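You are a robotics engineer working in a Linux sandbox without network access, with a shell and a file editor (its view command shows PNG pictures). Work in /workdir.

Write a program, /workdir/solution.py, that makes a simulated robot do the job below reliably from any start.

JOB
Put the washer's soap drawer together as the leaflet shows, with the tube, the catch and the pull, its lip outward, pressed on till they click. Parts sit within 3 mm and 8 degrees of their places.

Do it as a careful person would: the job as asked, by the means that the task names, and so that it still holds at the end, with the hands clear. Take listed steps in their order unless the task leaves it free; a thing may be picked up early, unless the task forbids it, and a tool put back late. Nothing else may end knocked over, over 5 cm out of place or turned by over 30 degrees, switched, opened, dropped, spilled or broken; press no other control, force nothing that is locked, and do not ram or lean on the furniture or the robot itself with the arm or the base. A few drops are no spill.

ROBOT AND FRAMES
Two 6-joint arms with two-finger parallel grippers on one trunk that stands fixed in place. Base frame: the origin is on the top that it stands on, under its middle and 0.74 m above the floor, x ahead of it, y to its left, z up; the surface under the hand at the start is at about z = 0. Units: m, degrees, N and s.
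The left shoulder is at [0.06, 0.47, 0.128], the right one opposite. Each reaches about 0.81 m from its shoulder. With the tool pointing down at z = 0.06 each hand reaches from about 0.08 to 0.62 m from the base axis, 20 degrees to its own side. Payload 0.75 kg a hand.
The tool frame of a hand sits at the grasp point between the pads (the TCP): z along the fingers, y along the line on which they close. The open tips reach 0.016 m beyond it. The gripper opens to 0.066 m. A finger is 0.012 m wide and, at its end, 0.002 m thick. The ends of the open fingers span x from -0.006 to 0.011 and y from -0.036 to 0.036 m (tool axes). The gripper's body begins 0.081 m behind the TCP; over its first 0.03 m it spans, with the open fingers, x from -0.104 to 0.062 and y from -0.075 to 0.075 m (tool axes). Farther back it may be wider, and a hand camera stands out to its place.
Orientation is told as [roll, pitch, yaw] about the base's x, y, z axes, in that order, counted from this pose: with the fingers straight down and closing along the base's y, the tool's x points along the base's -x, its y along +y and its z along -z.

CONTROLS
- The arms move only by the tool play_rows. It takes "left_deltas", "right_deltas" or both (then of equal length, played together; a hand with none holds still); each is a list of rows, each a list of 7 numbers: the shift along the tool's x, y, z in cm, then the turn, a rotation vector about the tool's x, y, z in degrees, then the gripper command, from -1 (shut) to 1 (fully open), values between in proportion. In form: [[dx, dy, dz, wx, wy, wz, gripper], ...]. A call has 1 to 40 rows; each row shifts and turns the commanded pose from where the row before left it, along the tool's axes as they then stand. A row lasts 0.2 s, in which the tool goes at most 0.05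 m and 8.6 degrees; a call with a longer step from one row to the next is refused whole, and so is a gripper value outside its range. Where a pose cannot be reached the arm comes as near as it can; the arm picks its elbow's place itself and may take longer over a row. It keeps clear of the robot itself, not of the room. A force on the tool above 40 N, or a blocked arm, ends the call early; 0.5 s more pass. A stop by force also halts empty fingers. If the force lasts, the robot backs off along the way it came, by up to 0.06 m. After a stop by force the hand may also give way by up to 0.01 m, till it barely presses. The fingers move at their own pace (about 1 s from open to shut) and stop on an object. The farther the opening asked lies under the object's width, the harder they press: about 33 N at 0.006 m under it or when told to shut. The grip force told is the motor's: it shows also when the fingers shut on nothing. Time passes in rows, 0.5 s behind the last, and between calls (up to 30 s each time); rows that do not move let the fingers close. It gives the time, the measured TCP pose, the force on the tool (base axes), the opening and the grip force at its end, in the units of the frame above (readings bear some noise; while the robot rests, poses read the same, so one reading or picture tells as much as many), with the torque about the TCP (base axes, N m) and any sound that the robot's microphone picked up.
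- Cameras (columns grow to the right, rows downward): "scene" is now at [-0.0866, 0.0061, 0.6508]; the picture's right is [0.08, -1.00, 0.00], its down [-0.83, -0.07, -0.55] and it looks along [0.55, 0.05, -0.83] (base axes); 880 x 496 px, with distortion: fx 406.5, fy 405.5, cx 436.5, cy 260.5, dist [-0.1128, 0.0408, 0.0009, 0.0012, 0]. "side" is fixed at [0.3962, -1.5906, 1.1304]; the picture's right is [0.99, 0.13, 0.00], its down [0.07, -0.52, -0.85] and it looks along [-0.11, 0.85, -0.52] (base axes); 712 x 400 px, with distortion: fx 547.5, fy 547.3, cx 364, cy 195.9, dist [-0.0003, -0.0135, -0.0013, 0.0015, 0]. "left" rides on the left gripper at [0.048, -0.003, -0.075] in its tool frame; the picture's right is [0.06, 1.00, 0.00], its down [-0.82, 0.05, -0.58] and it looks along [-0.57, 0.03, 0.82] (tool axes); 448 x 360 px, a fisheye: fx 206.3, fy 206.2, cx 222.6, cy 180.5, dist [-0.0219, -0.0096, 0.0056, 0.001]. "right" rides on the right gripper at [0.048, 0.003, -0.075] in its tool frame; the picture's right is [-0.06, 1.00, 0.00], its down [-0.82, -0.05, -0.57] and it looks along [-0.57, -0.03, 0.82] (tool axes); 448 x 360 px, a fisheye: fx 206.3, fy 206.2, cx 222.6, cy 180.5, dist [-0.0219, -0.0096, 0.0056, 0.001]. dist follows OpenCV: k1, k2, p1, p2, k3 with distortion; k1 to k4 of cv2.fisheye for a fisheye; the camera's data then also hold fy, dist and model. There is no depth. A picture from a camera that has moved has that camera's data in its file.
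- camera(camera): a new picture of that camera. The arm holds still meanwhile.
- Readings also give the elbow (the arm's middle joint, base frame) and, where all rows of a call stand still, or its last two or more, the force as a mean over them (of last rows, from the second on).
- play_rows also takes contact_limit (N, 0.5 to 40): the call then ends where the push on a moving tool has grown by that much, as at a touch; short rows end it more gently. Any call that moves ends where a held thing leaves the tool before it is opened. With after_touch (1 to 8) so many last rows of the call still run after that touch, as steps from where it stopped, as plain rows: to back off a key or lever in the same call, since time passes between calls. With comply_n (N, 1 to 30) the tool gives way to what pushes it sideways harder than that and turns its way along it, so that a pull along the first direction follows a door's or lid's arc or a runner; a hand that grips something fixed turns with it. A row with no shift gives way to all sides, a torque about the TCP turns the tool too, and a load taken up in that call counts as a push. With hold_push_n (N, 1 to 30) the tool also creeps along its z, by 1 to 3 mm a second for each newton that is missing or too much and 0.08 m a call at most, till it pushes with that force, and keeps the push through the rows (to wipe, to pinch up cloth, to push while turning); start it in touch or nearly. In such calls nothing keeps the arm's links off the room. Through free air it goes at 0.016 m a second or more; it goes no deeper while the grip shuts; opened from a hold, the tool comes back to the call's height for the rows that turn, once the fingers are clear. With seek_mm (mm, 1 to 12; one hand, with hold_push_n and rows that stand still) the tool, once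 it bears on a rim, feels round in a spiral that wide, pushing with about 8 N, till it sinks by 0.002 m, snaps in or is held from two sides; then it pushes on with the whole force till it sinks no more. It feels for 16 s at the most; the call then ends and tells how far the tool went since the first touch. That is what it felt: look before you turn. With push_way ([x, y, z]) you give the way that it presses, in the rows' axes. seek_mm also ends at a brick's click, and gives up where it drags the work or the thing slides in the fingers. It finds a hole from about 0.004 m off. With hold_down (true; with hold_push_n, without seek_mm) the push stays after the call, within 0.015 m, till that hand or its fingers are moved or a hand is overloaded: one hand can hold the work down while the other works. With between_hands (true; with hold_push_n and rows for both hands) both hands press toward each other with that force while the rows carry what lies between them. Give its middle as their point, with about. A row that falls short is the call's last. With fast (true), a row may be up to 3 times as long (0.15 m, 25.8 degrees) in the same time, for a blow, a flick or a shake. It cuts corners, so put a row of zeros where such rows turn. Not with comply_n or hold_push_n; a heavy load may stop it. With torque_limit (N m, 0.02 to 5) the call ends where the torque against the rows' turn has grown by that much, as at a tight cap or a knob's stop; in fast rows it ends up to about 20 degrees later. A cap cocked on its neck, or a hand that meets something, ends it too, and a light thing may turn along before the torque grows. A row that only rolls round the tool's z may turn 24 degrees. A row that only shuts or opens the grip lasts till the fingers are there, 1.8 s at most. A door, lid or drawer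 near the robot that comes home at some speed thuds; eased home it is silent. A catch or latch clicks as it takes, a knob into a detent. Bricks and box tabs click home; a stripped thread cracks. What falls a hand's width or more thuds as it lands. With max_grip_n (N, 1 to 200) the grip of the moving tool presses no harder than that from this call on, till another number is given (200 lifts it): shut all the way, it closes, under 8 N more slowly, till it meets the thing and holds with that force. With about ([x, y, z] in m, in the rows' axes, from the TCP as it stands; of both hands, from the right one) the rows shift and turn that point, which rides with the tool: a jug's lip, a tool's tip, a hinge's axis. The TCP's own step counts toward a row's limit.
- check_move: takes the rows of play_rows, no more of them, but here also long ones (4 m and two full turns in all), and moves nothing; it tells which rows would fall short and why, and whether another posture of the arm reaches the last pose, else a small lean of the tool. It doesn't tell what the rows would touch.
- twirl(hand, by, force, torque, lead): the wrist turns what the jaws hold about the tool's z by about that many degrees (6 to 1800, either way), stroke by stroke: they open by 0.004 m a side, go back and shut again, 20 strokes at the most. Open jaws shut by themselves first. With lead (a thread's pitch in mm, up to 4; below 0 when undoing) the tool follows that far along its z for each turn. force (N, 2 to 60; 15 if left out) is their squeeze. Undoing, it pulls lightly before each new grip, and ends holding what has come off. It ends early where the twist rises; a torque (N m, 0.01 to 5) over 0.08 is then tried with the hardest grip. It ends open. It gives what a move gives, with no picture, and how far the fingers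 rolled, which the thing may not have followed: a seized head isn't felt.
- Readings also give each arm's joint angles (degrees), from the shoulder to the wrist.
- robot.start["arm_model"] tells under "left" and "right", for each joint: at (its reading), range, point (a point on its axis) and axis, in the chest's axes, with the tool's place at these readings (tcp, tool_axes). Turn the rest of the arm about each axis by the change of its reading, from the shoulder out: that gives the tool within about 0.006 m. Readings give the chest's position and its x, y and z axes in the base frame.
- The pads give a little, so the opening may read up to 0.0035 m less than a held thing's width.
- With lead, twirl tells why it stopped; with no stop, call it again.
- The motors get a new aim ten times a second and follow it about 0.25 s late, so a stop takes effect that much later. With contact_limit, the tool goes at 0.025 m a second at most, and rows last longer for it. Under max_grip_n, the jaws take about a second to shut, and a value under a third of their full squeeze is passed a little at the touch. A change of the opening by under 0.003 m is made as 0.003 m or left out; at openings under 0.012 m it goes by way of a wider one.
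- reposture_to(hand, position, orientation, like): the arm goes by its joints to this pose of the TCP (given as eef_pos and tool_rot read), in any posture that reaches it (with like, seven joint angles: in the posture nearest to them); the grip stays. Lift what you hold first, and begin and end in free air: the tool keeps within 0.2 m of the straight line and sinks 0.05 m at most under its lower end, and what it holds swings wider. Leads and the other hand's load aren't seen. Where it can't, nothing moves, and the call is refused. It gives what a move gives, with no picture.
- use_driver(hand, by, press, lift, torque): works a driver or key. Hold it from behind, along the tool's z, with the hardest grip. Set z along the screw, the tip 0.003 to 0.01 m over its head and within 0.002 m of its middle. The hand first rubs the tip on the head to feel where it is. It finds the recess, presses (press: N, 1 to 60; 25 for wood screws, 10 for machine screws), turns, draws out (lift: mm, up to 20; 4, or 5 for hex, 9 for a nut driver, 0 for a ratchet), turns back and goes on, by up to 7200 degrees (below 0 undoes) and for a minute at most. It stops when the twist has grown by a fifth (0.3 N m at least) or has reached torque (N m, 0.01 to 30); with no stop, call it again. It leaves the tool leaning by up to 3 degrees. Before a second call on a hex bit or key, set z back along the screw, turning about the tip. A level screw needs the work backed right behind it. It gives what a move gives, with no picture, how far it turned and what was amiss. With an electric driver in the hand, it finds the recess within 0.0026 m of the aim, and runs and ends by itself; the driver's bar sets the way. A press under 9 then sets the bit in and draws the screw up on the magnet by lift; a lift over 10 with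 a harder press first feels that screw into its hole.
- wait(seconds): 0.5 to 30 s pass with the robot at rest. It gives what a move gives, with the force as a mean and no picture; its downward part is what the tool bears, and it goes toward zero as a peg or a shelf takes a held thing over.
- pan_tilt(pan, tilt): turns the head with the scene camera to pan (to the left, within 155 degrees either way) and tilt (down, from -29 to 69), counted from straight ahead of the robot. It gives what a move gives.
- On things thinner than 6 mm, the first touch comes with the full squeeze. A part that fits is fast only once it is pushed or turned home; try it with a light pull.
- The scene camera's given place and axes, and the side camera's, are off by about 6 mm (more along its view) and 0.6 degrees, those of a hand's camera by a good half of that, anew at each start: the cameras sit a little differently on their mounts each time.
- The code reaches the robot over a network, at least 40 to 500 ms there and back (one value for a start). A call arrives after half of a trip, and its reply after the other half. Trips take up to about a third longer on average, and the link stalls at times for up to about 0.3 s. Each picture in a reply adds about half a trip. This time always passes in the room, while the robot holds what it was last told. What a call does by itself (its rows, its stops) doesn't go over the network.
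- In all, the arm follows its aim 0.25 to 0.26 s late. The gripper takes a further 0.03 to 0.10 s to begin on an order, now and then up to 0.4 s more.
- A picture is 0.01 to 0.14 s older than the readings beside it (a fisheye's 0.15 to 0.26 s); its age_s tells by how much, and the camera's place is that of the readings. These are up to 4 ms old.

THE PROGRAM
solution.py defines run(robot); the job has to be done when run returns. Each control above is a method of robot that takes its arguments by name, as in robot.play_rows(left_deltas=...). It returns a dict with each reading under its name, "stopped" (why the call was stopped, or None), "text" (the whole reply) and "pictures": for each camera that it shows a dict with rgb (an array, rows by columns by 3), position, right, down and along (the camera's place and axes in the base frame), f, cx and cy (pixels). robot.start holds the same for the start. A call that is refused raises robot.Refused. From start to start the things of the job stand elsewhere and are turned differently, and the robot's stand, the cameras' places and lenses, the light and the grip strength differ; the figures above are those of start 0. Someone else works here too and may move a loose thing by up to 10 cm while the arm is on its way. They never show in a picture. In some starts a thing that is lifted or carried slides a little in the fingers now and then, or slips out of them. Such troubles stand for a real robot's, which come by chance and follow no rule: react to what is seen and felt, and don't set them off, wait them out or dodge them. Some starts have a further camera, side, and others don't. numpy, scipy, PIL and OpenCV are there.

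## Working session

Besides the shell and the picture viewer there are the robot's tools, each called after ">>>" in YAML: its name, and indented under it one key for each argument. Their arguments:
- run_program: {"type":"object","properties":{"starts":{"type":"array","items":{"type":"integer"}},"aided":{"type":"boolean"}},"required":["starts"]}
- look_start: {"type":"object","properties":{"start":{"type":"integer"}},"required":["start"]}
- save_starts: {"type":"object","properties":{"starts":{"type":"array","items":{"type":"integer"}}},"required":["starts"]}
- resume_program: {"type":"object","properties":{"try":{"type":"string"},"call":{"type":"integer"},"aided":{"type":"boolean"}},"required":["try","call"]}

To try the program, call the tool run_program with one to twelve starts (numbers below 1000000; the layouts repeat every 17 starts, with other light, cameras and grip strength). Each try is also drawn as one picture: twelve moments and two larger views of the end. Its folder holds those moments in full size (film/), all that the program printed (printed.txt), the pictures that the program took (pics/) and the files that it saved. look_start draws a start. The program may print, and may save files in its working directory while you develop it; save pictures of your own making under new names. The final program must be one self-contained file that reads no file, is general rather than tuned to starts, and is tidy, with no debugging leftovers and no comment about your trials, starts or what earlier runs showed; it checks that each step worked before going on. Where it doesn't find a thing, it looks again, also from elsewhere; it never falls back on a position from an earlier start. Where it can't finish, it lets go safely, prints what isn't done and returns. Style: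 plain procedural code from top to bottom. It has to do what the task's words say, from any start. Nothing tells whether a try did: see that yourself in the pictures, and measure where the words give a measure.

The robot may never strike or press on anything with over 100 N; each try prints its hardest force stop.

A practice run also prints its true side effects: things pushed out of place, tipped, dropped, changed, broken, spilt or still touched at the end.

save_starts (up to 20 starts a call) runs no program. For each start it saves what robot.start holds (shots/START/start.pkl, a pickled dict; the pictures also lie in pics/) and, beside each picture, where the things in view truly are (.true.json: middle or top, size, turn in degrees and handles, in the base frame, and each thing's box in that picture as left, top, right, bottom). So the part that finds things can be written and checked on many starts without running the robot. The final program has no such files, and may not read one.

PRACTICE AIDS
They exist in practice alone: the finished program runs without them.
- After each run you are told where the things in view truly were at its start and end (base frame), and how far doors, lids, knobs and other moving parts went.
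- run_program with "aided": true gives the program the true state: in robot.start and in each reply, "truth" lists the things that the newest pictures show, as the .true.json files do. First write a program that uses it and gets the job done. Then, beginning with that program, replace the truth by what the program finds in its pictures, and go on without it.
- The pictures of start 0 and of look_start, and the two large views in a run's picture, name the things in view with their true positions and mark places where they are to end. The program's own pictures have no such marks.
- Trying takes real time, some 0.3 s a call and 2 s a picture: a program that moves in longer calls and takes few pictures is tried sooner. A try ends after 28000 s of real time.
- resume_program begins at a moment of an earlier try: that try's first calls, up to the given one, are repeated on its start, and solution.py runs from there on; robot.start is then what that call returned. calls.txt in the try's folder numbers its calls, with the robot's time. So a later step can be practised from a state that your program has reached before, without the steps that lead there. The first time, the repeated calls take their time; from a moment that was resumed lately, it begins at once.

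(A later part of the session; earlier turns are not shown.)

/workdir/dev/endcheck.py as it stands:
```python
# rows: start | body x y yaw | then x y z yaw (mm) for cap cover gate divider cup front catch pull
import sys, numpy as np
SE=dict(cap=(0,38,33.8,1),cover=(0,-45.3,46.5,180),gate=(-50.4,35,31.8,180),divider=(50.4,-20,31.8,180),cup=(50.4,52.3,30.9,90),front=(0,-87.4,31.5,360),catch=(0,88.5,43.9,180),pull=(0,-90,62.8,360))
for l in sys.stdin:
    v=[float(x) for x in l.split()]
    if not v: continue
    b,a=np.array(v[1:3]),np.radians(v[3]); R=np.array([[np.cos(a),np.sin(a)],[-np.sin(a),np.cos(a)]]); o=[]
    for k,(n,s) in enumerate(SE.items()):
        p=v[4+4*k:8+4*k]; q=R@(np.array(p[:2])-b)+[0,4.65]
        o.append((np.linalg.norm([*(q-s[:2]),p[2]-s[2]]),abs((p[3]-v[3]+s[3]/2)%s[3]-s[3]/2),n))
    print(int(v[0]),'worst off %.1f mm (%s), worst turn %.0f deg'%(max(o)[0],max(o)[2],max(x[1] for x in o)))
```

View /workdir/runs/032_start103/film.png

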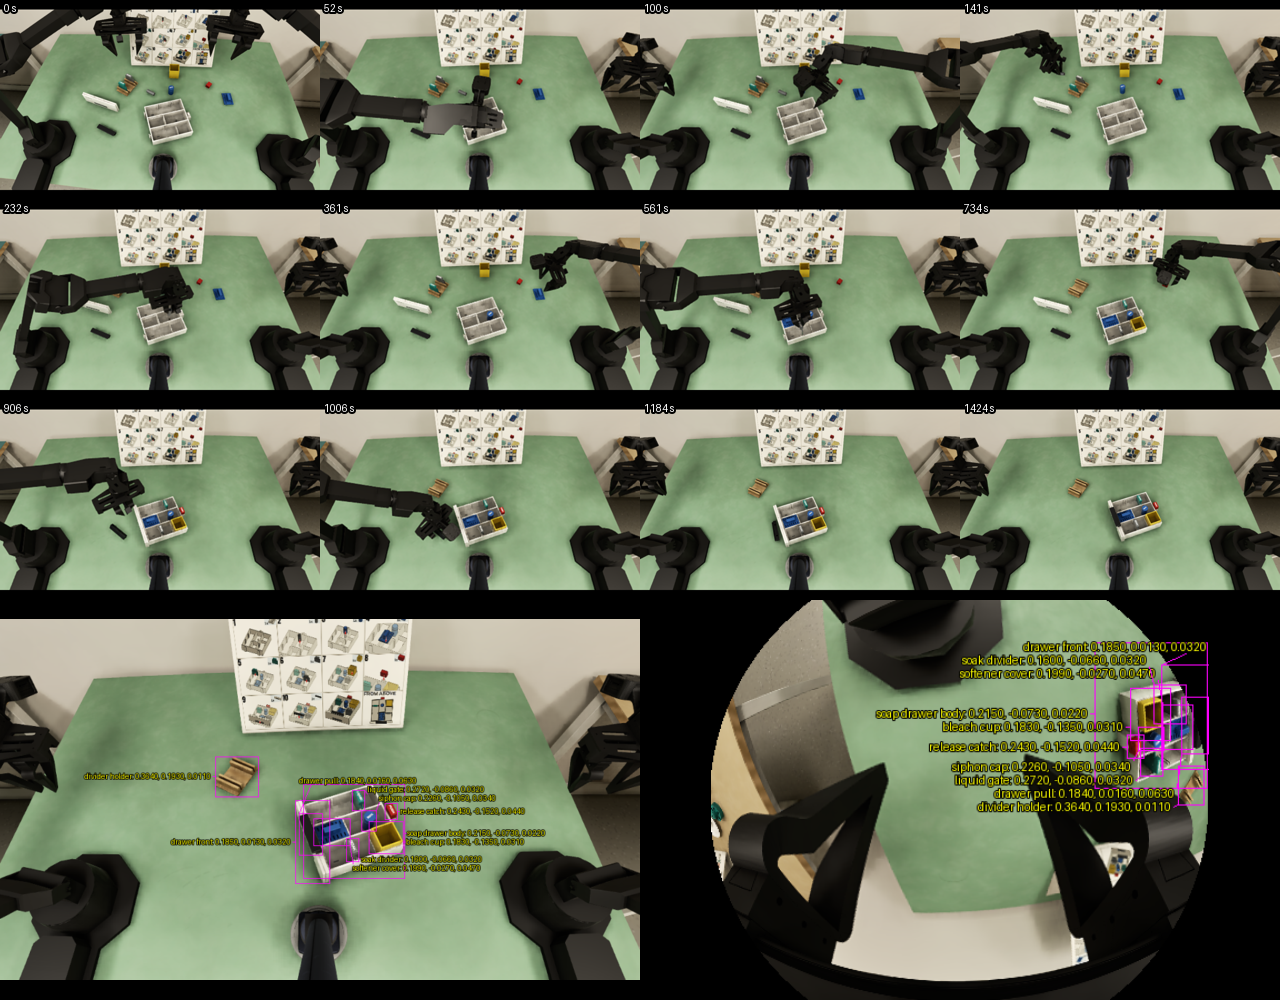

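>>> run_program:
  starts: [109,110,111,112,113,114,115,116,117,118,119,120]

```text
start 109: the program ran to its end; ended at 1388 s after 753 calls; force stops 0; side effects: none; picture: runs/033_start109/film.png
truly, at the start (base frame, m): soap drawer body middle [0.3, 0.062, 0.022], turned 63.0 degrees; siphon cap middle [0.156, -0.104, 0.022], turned -48.0 degrees; softener cover middle [0.406, -0.13, 0.012], turned -82.0 degrees; liquid gate middle [0.352, 0.271, 0.033], turned -88.0 degrees; soak divider middle [0.406, 0.273, 0.033], turned -88.0 degrees; bleach cup middle [0.239, -0.205, 0.027], turned -87.0 degrees; drawer front middle [0.248, 0.291, 0.032], turned -107.0 degrees; siphon tube middle [0.336, -0.143, 0.008], turned 136.0 degrees; release catch middle [0.401, -0.33, 0.008], turned 112.0 degrees; drawer pull middle [0.228, 0.406, 0.007], turned -178.0 degrees; divider holder middle [0.379, 0.272, 0.011], turned -88.0 degrees; soap drawer leaflet middle [0.6, -0.069, 0.133], turned -96.0 degrees
truly, at the end (base frame, m): soap drawer body middle [0.23, 0.007, 0.022], turned 109.0 degrees; siphon cap middle [0.198, -0.004, 0.034], turned -35.0 degrees; softener cover middle [0.276, 0.023, 0.047], turned -71.0 degrees; liquid gate middle [0.218, -0.05, 0.032], turned -71.0 degrees; soak divider middle [0.236, 0.062, 0.032], turned -71.0 degrees; bleach cup middle [0.169, 0.039, 0.031], turned -71.0 degrees; drawer front middle [0.317, 0.037, 0.032], turned 109.0 degrees; siphon tube middle [0.198, -0.004, 0.024], turned 20.0 degrees; release catch middle [0.151, -0.021, 0.044], turned -71.0 degrees; drawer pull middle [0.32, 0.038, 0.063], turned 110.0 degrees; divider holder middle [0.378, 0.272, 0.011], turned -87.0 degrees
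Setback with the cap: stopped in row 6 (right hand): the held thing left the tool; the commanded pose is now the measured one
Setback with the cup: stopped in row 6 (right hand): the held thing left the tool; the commanded pose is now the measured one
Setback with the catch: the catch is not where it was
Setback with the pull: stopped in row 10 (left hand): the held thing left the tool; the commanded pose is now the measured one
The drawer is together.

start 110: the program ran to its end; ended at 1240 s after 613 calls; force stops 0; side effects: none; picture: runs/033_start110/film.png
truly, at the start (base frame, m): soap drawer body middle [0.259, -0.006, 0.022], turned 67.0 degrees; siphon cap middle [0.139, -0.176, 0.022], turned 83.0 degrees; softener cover middle [0.176, -0.283, 0.012], turned -160.0 degrees; liquid gate middle [0.25, 0.177, 0.033], turned -70.0 degrees; soak divider middle [0.301, 0.196, 0.033], turned -70.0 degrees; bleach cup middle [0.074, -0.143, 0.027], turned -37.0 degrees; drawer front middle [0.175, 0.257, 0.032], turned -100.0 degrees; siphon tube middle [0.255, -0.222, 0.008], turned 140.0 degrees; release catch middle [0.373, -0.168, 0.008], turned 72.0 degrees; drawer pull middle [0.033, 0.128, 0.007], turned 41.0 degrees; divider holder middle [0.275, 0.186, 0.011], turned -70.0 degrees; soap drawer leaflet middle [0.531, 0.087, 0.133], turned -98.0 degrees
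truly, at the end (base frame, m): soap drawer body middle [0.22, 0.015, 0.022], turned 86.0 degrees; siphon cap middle [0.186, 0.017, 0.034], turned 116.0 degrees; softener cover middle [0.268, 0.012, 0.047], turned -94.0 degrees; liquid gate middle [0.185, -0.033, 0.032], turned -94.0 degrees; soak divider middle [0.248, 0.064, 0.032], turned -94.0 degrees; bleach cup middle [0.175, 0.068, 0.031], turned -4.0 degrees; drawer front middle [0.311, 0.009, 0.032], turned 86.0 degrees; siphon tube middle [0.186, 0.017, 0.024], turned 26.0 degrees; release catch middle [0.136, 0.021, 0.044], turned -93.0 degrees; drawer pull middle [0.314, 0.009, 0.063], turned 87.0 degrees; divider holder middle [0.276, 0.187, 0.011], turned -70.0 degrees
The drawer is together.

start 111: the program ran to its end; ended at 1230 s after 634 calls; force stops 0; side effects: none; picture: runs/033_start111/film.png
truly, at the start (base frame, m): soap drawer body middle [0.367, -0.059, 0.022], turned 101.0 degrees; siphon cap middle [0.177, -0.043, 0.022], turned 67.0 degrees; softener cover middle [0.04, -0.274, 0.012], turned 35.0 degrees; liquid gate middle [0.354, 0.131, 0.033], turned -93.0 degrees; soak divider middle [0.408, 0.128, 0.033], turned -93.0 degrees; bleach cup middle [0.371, -0.233, 0.027], turned -46.0 degrees; drawer front middle [0.14, 0.097, 0.032], turned -52.0 degrees; siphon tube middle [0.258, -0.282, 0.008], turned -97.0 degrees; release catch middle [0.152, -0.257, 0.008], turned -138.0 degrees; drawer pull middle [0.358, 0.361, 0.007], turned 42.0 degrees; divider holder middle [0.381, 0.129, 0.011], turned -93.0 degrees; soap drawer leaflet middle [0.625, -0.052, 0.133], turned -94.0 degrees
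truly, at the end (base frame, m): soap drawer body middle [0.264, -0.046, 0.022], turned 128.0 degrees; siphon cap middle [0.237, -0.066, 0.034], turned 77.0 degrees; softener cover middle [0.302, -0.016, 0.047], turned 128.0 degrees; liquid gate middle [0.271, -0.105, 0.032], turned -51.0 degrees; soak divider middle [0.253, 0.009, 0.032], turned -53.0 degrees; bleach cup middle [0.195, -0.036, 0.031], turned 38.0 degrees; drawer front middle [0.336, 0.01, 0.032], turned 128.0 degrees; release catch middle [0.198, -0.097, 0.044], turned 128.0 degrees; drawer pull middle [0.339, 0.012, 0.063], turned 128.0 degrees; divider holder middle [0.377, 0.13, 0.011], turned -94.0 degrees
Setback with the tube: the fingers missed the tube
The drawer is together.

start 112: the program ran to its end; ended at 1178 s after 707 calls; force stops 0; side effects: none; picture: runs/033_start112/film.png
truly, at the start (base frame, m): soap drawer body middle [0.287, -0.032, 0.022], turned -16.0 degrees; siphon cap middle [0.36, -0.191, 0.022], turned -42.0 degrees; softener cover middle [0.23, -0.31, 0.012], turned -69.0 degrees; liquid gate middle [0.3, 0.234, 0.033], turned -103.0 degrees; soak divider middle [0.352, 0.221, 0.033], turned -103.0 degrees; bleach cup middle [0.12, -0.104, 0.027], turned 1.0 degrees; drawer front middle [0.093, 0.222, 0.032], turned -78.0 degrees; siphon tube middle [0.114, 0.004, 0.008], turned -137.0 degrees; release catch middle [0.122, -0.206, 0.008], turned -20.0 degrees; drawer pull middle [0.244, 0.395, 0.007], turned 172.0 degrees; divider holder middle [0.326, 0.227, 0.011], turned -103.0 degrees; soap drawer leaflet middle [0.552, -0.026, 0.133], turned -78.0 degrees
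truly, at the end (base frame, m): soap drawer body middle [0.252, -0.019, 0.022], turned -90.0 degrees; siphon cap middle [0.286, -0.018, 0.034], turned -94.0 degrees; softener cover middle [0.203, -0.018, 0.047], turned -90.0 degrees; liquid gate middle [0.282, 0.032, 0.032], turned 90.0 degrees; soak divider middle [0.228, -0.069, 0.032], turned 90.0 degrees; bleach cup middle [0.299, -0.069, 0.031], turned 0.0 degrees; drawer front middle [0.159, -0.019, 0.032], turned -90.0 degrees; siphon tube middle [0.285, -0.019, 0.024], turned 146.0 degrees; release catch middle [0.335, -0.018, 0.044], turned -90.0 degrees; drawer pull middle [0.156, -0.02, 0.063], turned -90.0 degrees; divider holder middle [0.325, 0.228, 0.011], turned -104.0 degrees
The drawer is together.

start 113: the program ran to its end; ended at 967 s after 565 calls; force stops 0; side effects: none; picture: runs/033_start113/film.png
truly, at the start (base frame, m): soap drawer body middle [0.228, 0.014, 0.022], turned -40.0 degrees; siphon cap middle [0.379, -0.172, 0.022], turned 14.0 degrees; softener cover middle [0.253, -0.248, 0.012], turned 99.0 degrees; liquid gate middle [0.271, 0.226, 0.033], turned -89.0 degrees; soak divider middle [0.324, 0.228, 0.033], turned -89.0 degrees; bleach cup middle [0.42, -0.026, 0.027], turned -51.0 degrees; drawer front middle [0.167, 0.234, 0.032], turned -110.0 degrees; siphon tube middle [0.164, -0.161, 0.008], turned -83.0 degrees; release catch middle [0.448, -0.097, 0.008], turned -52.0 degrees; drawer pull middle [0.265, 0.364, 0.007], turned -150.0 degrees; divider holder middle [0.297, 0.227, 0.011], turned -89.0 degrees; soap drawer leaflet middle [0.608, -0.103, 0.133], turned -84.0 degrees
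truly, at the end (base frame, m): soap drawer body middle [0.248, -0.019, 0.022], turned -85.0 degrees; siphon cap middle [0.281, -0.017, 0.034], turned -11.0 degrees; softener cover middle [0.2, -0.023, 0.047], turned 95.0 degrees; liquid gate middle [0.274, 0.033, 0.032], turned -85.0 degrees; soak divider middle [0.228, -0.072, 0.032], turned -85.0 degrees; bleach cup middle [0.3, -0.064, 0.031], turned -85.0 degrees; drawer front middle [0.157, -0.027, 0.032], turned -85.0 degrees; siphon tube middle [0.282, -0.016, 0.024], turned 155.0 degrees; release catch middle [0.331, -0.012, 0.044], turned -85.0 degrees; drawer pull middle [0.154, -0.028, 0.063], turned -85.0 degrees; divider holder middle [0.296, 0.228, 0.011], turned -89.0 degrees
Setback with the cover: stopped in row 6 (right hand): the held thing left the tool; the commanded pose is now the measured one
The drawer is together.

start 114: the program ran to its end; ended at 1316 s after 718 calls; force stops 0; side effects: none; picture: runs/033_start114/film.png
truly, at the start (base frame, m): soap drawer body middle [0.3, 0.067, 0.022], turned -95.0 degrees; siphon cap middle [0.178, -0.264, 0.022], turned 57.0 degrees; softener cover middle [0.401, -0.129, 0.012], turned 26.0 degrees; liquid gate middle [0.355, 0.265, 0.033], turned -126.0 degrees; soak divider middle [0.399, 0.234, 0.033], turned -126.0 degrees; bleach cup middle [0.12, -0.006, 0.027], turned 47.0 degrees; drawer front middle [0.131, 0.203, 0.032], turned -89.0 degrees; siphon tube middle [0.271, -0.099, 0.008], turned 56.0 degrees; release catch middle [0.257, -0.207, 0.008], turned 89.0 degrees; drawer pull middle [0.391, 0.409, 0.007], turned 137.0 degrees; divider holder middle [0.377, 0.249, 0.011], turned -126.0 degrees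; soap drawer leaflet middle [0.6, 0.002, 0.133], turned -86.0 degrees
truly, at the end (base frame, m): soap drawer body middle [0.289, 0.024, 0.022], turned -154.0 degrees; siphon cap middle [0.304, -0.006, 0.034], turned 58.0 degrees; softener cover middle [0.267, 0.068, 0.047], turned 26.0 degrees; liquid gate middle [0.347, 0.018, 0.032], turned -154.0 degrees; soak divider middle [0.233, 0.023, 0.032], turned -154.0 degrees; bleach cup middle [0.265, -0.041, 0.031], turned 116.0 degrees; drawer front middle [0.247, 0.106, 0.032], turned -154.0 degrees; siphon tube middle [0.304, -0.006, 0.024], turned 145.0 degrees; release catch middle [0.326, -0.051, 0.044], turned 27.0 degrees; drawer pull middle [0.246, 0.109, 0.063], turned -154.0 degrees; divider holder middle [0.375, 0.251, 0.011], turned -126.0 degrees
The drawer is together.

start 115: the program ran to its end; ended at 1117 s after 584 calls; force stops 0; side effects: none; picture: runs/033_start115/film.png
truly, at the start (base frame, m): soap drawer body middle [0.261, 0.001, 0.022], turned -91.0 degrees; siphon cap middle [0.277, -0.122, 0.022], turned 90.0 degrees; softener cover middle [0.266, -0.348, 0.012], turned 153.0 degrees; liquid gate middle [0.325, 0.177, 0.033], turned -71.0 degrees; soak divider middle [0.376, 0.195, 0.033], turned -71.0 degrees; bleach cup middle [0.354, -0.291, 0.027], turned 147.0 degrees; drawer front middle [0.19, 0.247, 0.032], turned -61.0 degrees; siphon tube middle [0.106, -0.149, 0.008], turned 24.0 degrees; release catch middle [0.091, -0.056, 0.008], turned -89.0 degrees; drawer pull middle [0.329, 0.393, 0.007], turned 37.0 degrees; divider holder middle [0.351, 0.186, 0.011], turned -71.0 degrees; soap drawer leaflet middle [0.579, -0.012, 0.133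], turned -78.0 degrees
truly, at the end (base frame, m): soap drawer body middle [0.262, 0.002, 0.022], turned -92.0 degrees; siphon cap middle [0.296, 0.001, 0.034], turned 117.0 degrees; softener cover middle [0.213, 0.003, 0.047], turned -92.0 degrees; liquid gate middle [0.294, 0.05, 0.032], turned -92.0 degrees; soak divider middle [0.236, -0.047, 0.032], turned -92.0 degrees; bleach cup middle [0.308, -0.05, 0.031], turned 178.0 degrees; drawer front middle [0.17, 0.005, 0.032], turned -92.0 degrees; siphon tube middle [0.296, 0.001, 0.024], turned 118.0 degrees; release catch middle [0.346, -0.001, 0.044], turned 88.0 degrees; drawer pull middle [0.167, 0.005, 0.063], turned -92.0 degrees; divider holder middle [0.35, 0.186, 0.011], turned -71.0 degrees
Setback with the cap: the fingers missed the cap
The drawer is together.

start 116: the program ran to its end; ended at 1150 s after 629 calls; force stops 0; side effects: none; picture: runs/033_start116/film.png
truly, at the start (base frame, m): soap drawer body middle [0.29, 0.039, 0.022], turned 81.0 degrees; siphon cap middle [0.079, -0.15, 0.022], turned 5.0 degrees; softener cover middle [0.407, -0.202, 0.012], turned 105.0 degrees; liquid gate middle [0.248, 0.181, 0.033], turned -85.0 degrees; soak divider middle [0.302, 0.186, 0.033], turned -85.0 degrees; bleach cup middle [0.289, -0.134, 0.027], turned -74.0 degrees; drawer front middle [0.186, 0.277, 0.032], turned -80.0 degrees; siphon tube middle [0.253, -0.262, 0.008], turned 122.0 degrees; release catch middle [0.21, -0.199, 0.008], turned 138.0 degrees; drawer pull middle [0.122, 0.16, 0.007], turned -174.0 degrees; divider holder middle [0.275, 0.184, 0.011], turned -85.0 degrees; soap drawer leaflet middle [0.584, -0.051, 0.133], turned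 -93.0 degrees
truly, at the end (base frame, m): soap drawer body middle [0.204, 0.015, 0.022], turned 95.0 degrees; siphon cap middle [0.17, 0.012, 0.034], turned 31.0 degrees; softener cover middle [0.253, 0.02, 0.047], turned 95.0 degrees; liquid gate middle [0.178, -0.038, 0.032], turned -85.0 degrees; soak divider middle [0.224, 0.067, 0.032], turned -85.0 degrees; bleach cup middle [0.152, 0.06, 0.031], turned -85.0 degrees; drawer front middle [0.295, 0.023, 0.032], turned 95.0 degrees; siphon tube middle [0.171, 0.011, 0.024], turned 48.0 degrees; release catch middle [0.121, 0.007, 0.044], turned -85.0 degrees; drawer pull middle [0.298, 0.023, 0.063], turned 95.0 degrees; divider holder middle [0.274, 0.184, 0.011], turned -85.0 degrees
The drawer is together.

start 117: the program ran to its end; ended at 972 s after 603 calls; force stops 0; side effects: none; picture: runs/033_start117/film.png
truly, at the start (base frame, m): soap drawer body middle [0.26, -0.006, 0.022], turned 86.0 degrees; siphon cap middle [0.043, -0.095, 0.022], turned -35.0 degrees; softener cover middle [0.196, -0.315, 0.012], turned 26.0 degrees; liquid gate middle [0.316, 0.181, 0.033], turned -112.0 degrees; soak divider middle [0.366, 0.161, 0.033], turned -112.0 degrees; bleach cup middle [0.25, -0.171, 0.027], turned 78.0 degrees; drawer front middle [0.125, 0.09, 0.032], turned -94.0 degrees; siphon tube middle [0.281, -0.248, 0.008], turned 174.0 degrees; release catch middle [0.176, -0.172, 0.008], turned 41.0 degrees; drawer pull middle [0.4, 0.299, 0.007], turned -29.0 degrees; divider holder middle [0.341, 0.171, 0.011], turned -112.0 degrees; soap drawer leaflet middle [0.563, -0.051, 0.133], turned -95.0 degrees
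truly, at the end (base frame, m): soap drawer body middle [0.261, -0.035, 0.022], turned 129.0 degrees; siphon cap middle [0.236, -0.056, 0.034], turned -38.0 degrees; softener cover middle [0.299, -0.004, 0.047], turned 129.0 degrees; liquid gate middle [0.269, -0.093, 0.032], turned -51.0 degrees; soak divider middle [0.249, 0.019, 0.032], turned -51.0 degrees; bleach cup middle [0.193, -0.027, 0.031], turned 129.0 degrees; drawer front middle [0.332, 0.024, 0.032], turned 129.0 degrees; release catch middle [0.196, -0.088, 0.044], turned 129.0 degrees; drawer pull middle [0.335, 0.026, 0.063], turned 129.0 degrees; divider holder middle [0.339, 0.173, 0.011], turned -113.0 degrees
The drawer is together.

start 118: the program ran to its end; ended at 1132 s after 605 calls; force stops 0; side effects: none; picture: runs/033_start118/film.png
truly, at the start (base frame, m): soap drawer body middle [0.276, -0.081, 0.022], turned -104.0 degrees; siphon cap middle [0.276, -0.255, 0.022], turned -114.0 degrees; softener cover middle [0.341, -0.36, 0.012], turned -48.0 degrees; liquid gate middle [0.34, 0.131, 0.033], turned -86.0 degrees; soak divider middle [0.394, 0.135, 0.033], turned -86.0 degrees; bleach cup middle [0.362, -0.272, 0.027], turned -150.0 degrees; drawer front middle [0.211, 0.133, 0.032], turned -52.0 degrees; siphon tube middle [0.218, -0.253, 0.008], turned -42.0 degrees; release catch middle [0.296, -0.486, 0.008], turned 43.0 degrees; drawer pull middle [0.381, 0.292, 0.007], turned -124.0 degrees; divider holder middle [0.367, 0.133, 0.011], turned -86.0 degrees; soap drawer leaflet middle [0.58, -0.016, 0.133], turned -81.0 degrees
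truly, at the end (base frame, m): soap drawer body middle [0.213, -0.04, 0.022], turned -134.0 degrees; siphon cap middle [0.237, -0.062, 0.034], turned -136.0 degrees; softener cover middle [0.178, -0.005, 0.047], turned -134.0 degrees; liquid gate middle [0.269, -0.025, 0.032], turned -134.0 degrees; soak divider middle [0.161, -0.058, 0.032], turned -134.0 degrees; bleach cup middle [0.212, -0.109, 0.031], turned -134.0 degrees; drawer front middle [0.147, 0.024, 0.032], turned -134.0 degrees; siphon tube middle [0.237, -0.063, 0.024], turned 123.0 degrees; release catch middle [0.273, -0.097, 0.044], turned 46.0 degrees; drawer pull middle [0.145, 0.026, 0.063], turned -134.0 degrees; divider holder middle [0.364, 0.134, 0.011], turned -86.0 degrees
Setback with the catch: the catch is not where it was
Setback with the front: the front is not where it was
The drawer is together.

start 119: the program ran to its end; ended at 1268 s after 684 calls; force stops 0; side effects: none; picture: runs/033_start119/film.png
truly, at the start (base frame, m): soap drawer body middle [0.274, 0.077, 0.022], turned 94.0 degrees; siphon cap middle [0.365, -0.229, 0.022], turned 48.0 degrees; softener cover middle [0.112, 0.013, 0.012], turned 8.0 degrees; liquid gate middle [0.349, 0.26, 0.033], turned -122.0 degrees; soak divider middle [0.395, 0.231, 0.033], turned -122.0 degrees; bleach cup middle [0.081, -0.255, 0.027], turned 88.0 degrees; drawer front middle [0.205, 0.278, 0.032], turned -76.0 degrees; siphon tube middle [0.426, -0.038, 0.008], turned 58.0 degrees; release catch middle [0.292, -0.064, 0.008], turned -63.0 degrees; drawer pull middle [0.378, 0.441, 0.007], turned -127.0 degrees; divider holder middle [0.372, 0.246, 0.011], turned -122.0 degrees; soap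 drawer leaflet middle [0.589, 0.029, 0.133], turned -94.0 degrees
truly, at the end (base frame, m): soap drawer body middle [0.216, 0.03, 0.022], turned 124.0 degrees; siphon cap middle [0.188, 0.011, 0.034], turned 85.0 degrees; softener cover middle [0.256, 0.058, 0.047], turned -56.0 degrees; liquid gate middle [0.219, -0.028, 0.032], turned -56.0 degrees; soak divider middle [0.209, 0.085, 0.032], turned -56.0 degrees; bleach cup middle [0.149, 0.045, 0.031], turned 125.0 degrees; drawer front middle [0.293, 0.081, 0.032], turned 124.0 degrees; release catch middle [0.147, -0.017, 0.044], turned -57.0 degrees; drawer pull middle [0.295, 0.083, 0.063], turned 125.0 degrees; divider holder middle [0.37, 0.247, 0.011], turned -121.0 degrees
Setback with the tube: the sightings of the body disagree
The drawer is together.

start 120: the program ran to its end; ended at 999 s after 584 calls; force stops 0; side effects: none; picture: runs/033_start120/film.png
truly, at the start (base frame, m): soap drawer body middle [0.19, -0.012, 0.022], turned -162.0 degrees; siphon cap middle [0.344, -0.016, 0.022], turned -70.0 degrees; softener cover middle [0.327, -0.279, 0.012], turned -85.0 degrees; liquid gate middle [0.341, 0.205, 0.033], turned -118.0 degrees; soak divider middle [0.388, 0.18, 0.033], turned -118.0 degrees; bleach cup middle [0.454, -0.027, 0.027], turned 0.0 degrees; drawer front middle [0.256, 0.292, 0.032], turned -107.0 degrees; siphon tube middle [0.335, 0.077, 0.008], turned 62.0 degrees; release catch middle [0.397, -0.196, 0.008], turned -37.0 degrees; drawer pull middle [0.135, 0.242, 0.007], turned -112.0 degrees; divider holder middle [0.365, 0.193, 0.011], turned -118.0 degrees; soap drawer leaflet middle [0.607, -0.01, 0.133], turned -88.0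 degrees
truly, at the end (base frame, m): soap drawer body middle [0.194, -0.008, 0.022], turned -163.0 degrees; siphon cap middle [0.204, -0.04, 0.034], turned -49.0 degrees; softener cover middle [0.18, 0.039, 0.047], turned 18.0 degrees; liquid gate middle [0.25, -0.022, 0.032], turned -163.0 degrees; soak divider middle [0.139, 0.0, 0.032], turned -163.0 degrees; bleach cup middle [0.16, -0.068, 0.031], turned 17.0 degrees; drawer front middle [0.167, 0.08, 0.032], turned -163.0 degrees; siphon tube middle [0.204, -0.04, 0.024], turned 18.0 degrees; release catch middle [0.219, -0.088, 0.044], turned -163.0 degrees; drawer pull middle [0.166, 0.083, 0.063], turned -163.0 degrees; divider holder middle [0.364, 0.193, 0.011], turned -117.0 degrees
The drawer is together.
```

```bash
cd /workdir && python dev/endcheck.py <<'EOF'
109 230 7 109  198 -4 34 -35  276 23 47 -71  218 -50 32 -71  236 62 32 -71  169 39 31 -71  317 37 32 109  151 -21 44 -71  320 38 63 110
110 220 15 86  186 17 34 116  268 12 47 -94  185 -33 32 -94  248 64 32 -94  175 68 31 -4  311 9 32 86  136 21 44 -93  314 9 63 87
111 264 -46 128  237 -66 34 77  302 -16 47 128  271 -105 32 -51  253 9 32 -53  195 -36 31 38  336 10 32 128  198 -97 44 128  339 12 63 128
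112 252 -19 -90  286 -18 34 -94  203 -18 47 -90  282 32 32 90  228 -69 32 90  299 -69 31 0  159 -19 32 -90  335 -18 44 -90  156 -20 63 -90
113 248 -19 -85  281 -17 34 -11  200 -23 47 95  274 33 32 -85  228 -72 32 -85  300 -64 31 -85  157 -27 32 -85  331 -12 44 -85  154 -28 63 -85
114 289 24 -154  304 -6 34 58  267 68 47 26  347 18 32 -154  233 23 32 -154  265 -41 31 116  247 106 32 -154  326 -51 44 27  246 109 63 -154
115 262 2 -92  296 1 34 117  213 3 47 -92  294 50 32 -92  236 -47 32 -92  308 -50 31 178  170 5 32 -92  346 -1 44 88  167 5 63 -92
116 204 15 95  170 12 34 31  253 20 47 95  178 -38 32 -85  224 67 32 -85  152 60 31 -85  295 23 32 95  121 7 44 -85  298 23 63 95
117 261 -35 129  236 -56 34 -38  299 -4 47 129  269 -93 32 -51  249 19 32 -51  193 -27 31 129  332 24 32 129  196 -88 44 129  335 26 63 129
118 213 -40 -134  237 -62 34 -136  178 -5 47 -134  269 -25 32 -134  161 -58 32 -134  212 -109 31 -134  147 24 32 -134  273 -97 44 46  145 26 63 -134
119 216 30 124  188 11 34 85  256 58 47 -56  219 -28 32 -56  209 85 32 -56  149 45 31 125  293 81 32 124  147 -17 44 -57  295 83 63 125
120 194 -8 -163  204 -40 34 -49  180 39 47 18  250 -22 32 -163  139 0 32 -163  160 -68 31 17  167 80 32 -163  219 -88 44 -163  166 83 63 -163
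EOF
cmp solution.py runs/033_start120/solution.py && echo same; ls runs/033_start109/film
```

```text
109 worst off 1.4 mm (cover), worst turn 1 deg
110 worst off 2.0 mm (cover), worst turn 1 deg
111 worst off 1.6 mm (cover), worst turn 1 deg
112 worst off 1.7 mm (pull), worst turn 0 deg
113 worst off 1.9 mm (cover), worst turn 0 deg
114 worst off 1.9 mm (front), worst turn 1 deg
115 worst off 1.3 mm (gate), worst turn 0 deg
116 worst off 1.1 mm (cover), worst turn 0 deg
117 worst off 1.5 mm (pull), worst turn 0 deg
118 worst off 1.4 mm (divider), worst turn 0 deg
119 worst off 1.5 mm (cover), worst turn 1 deg
120 worst off 1.1 mm (gate), worst turn 1 deg
same
00_0s.png
01_46s.png
02_104s.png
03_157s.png
04_257s.png
05_361s.png
06_545s.png
07_743s.png
08_878s.png
09_1027s.png
10_1246s.png
11_1388s.png
```

View /workdir/runs/033_start109/film.png

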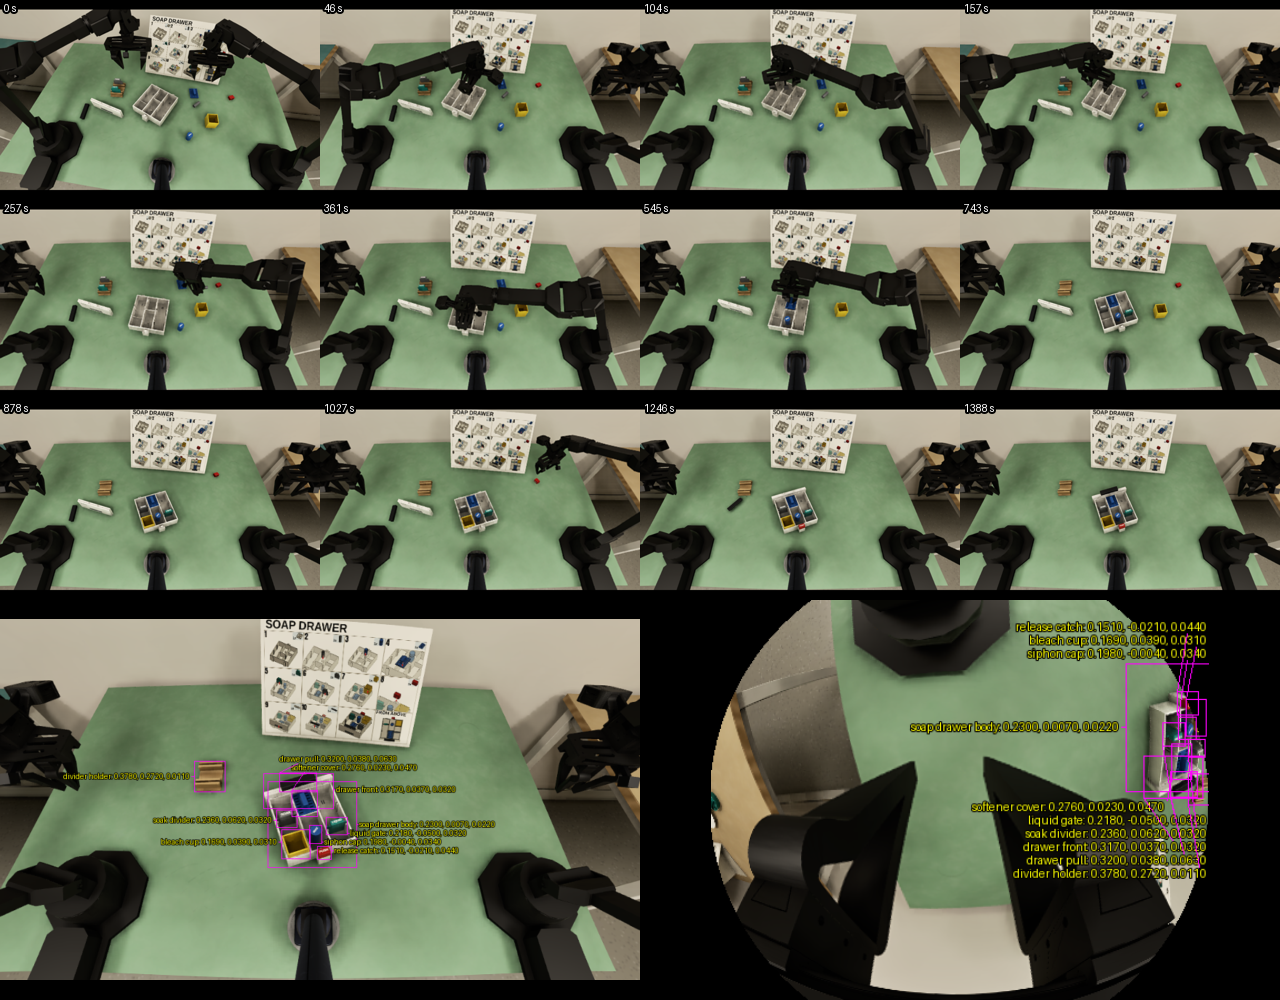

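View /workdir/runs/033_start119/film.png

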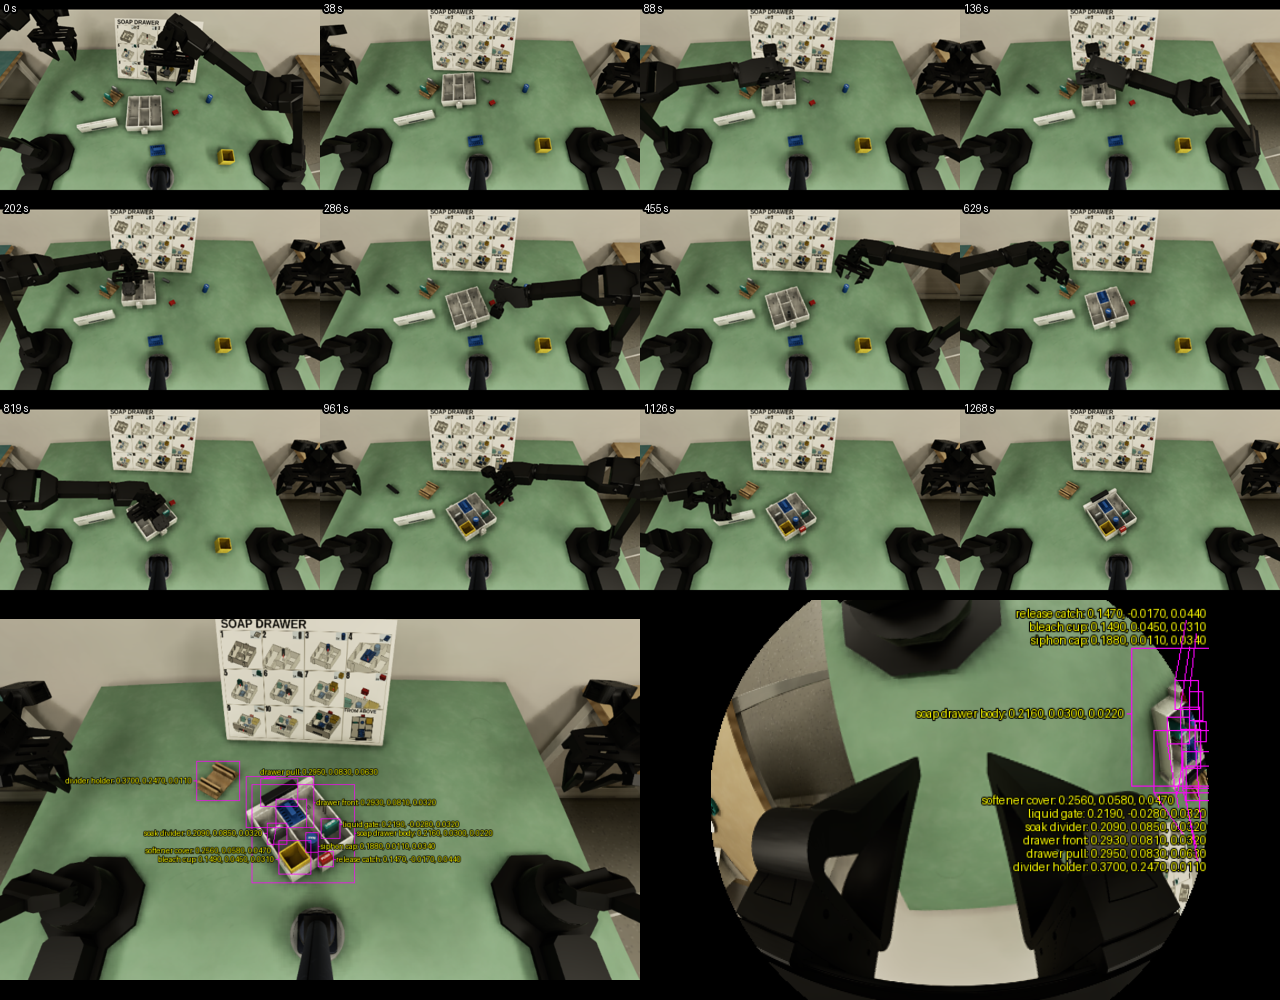

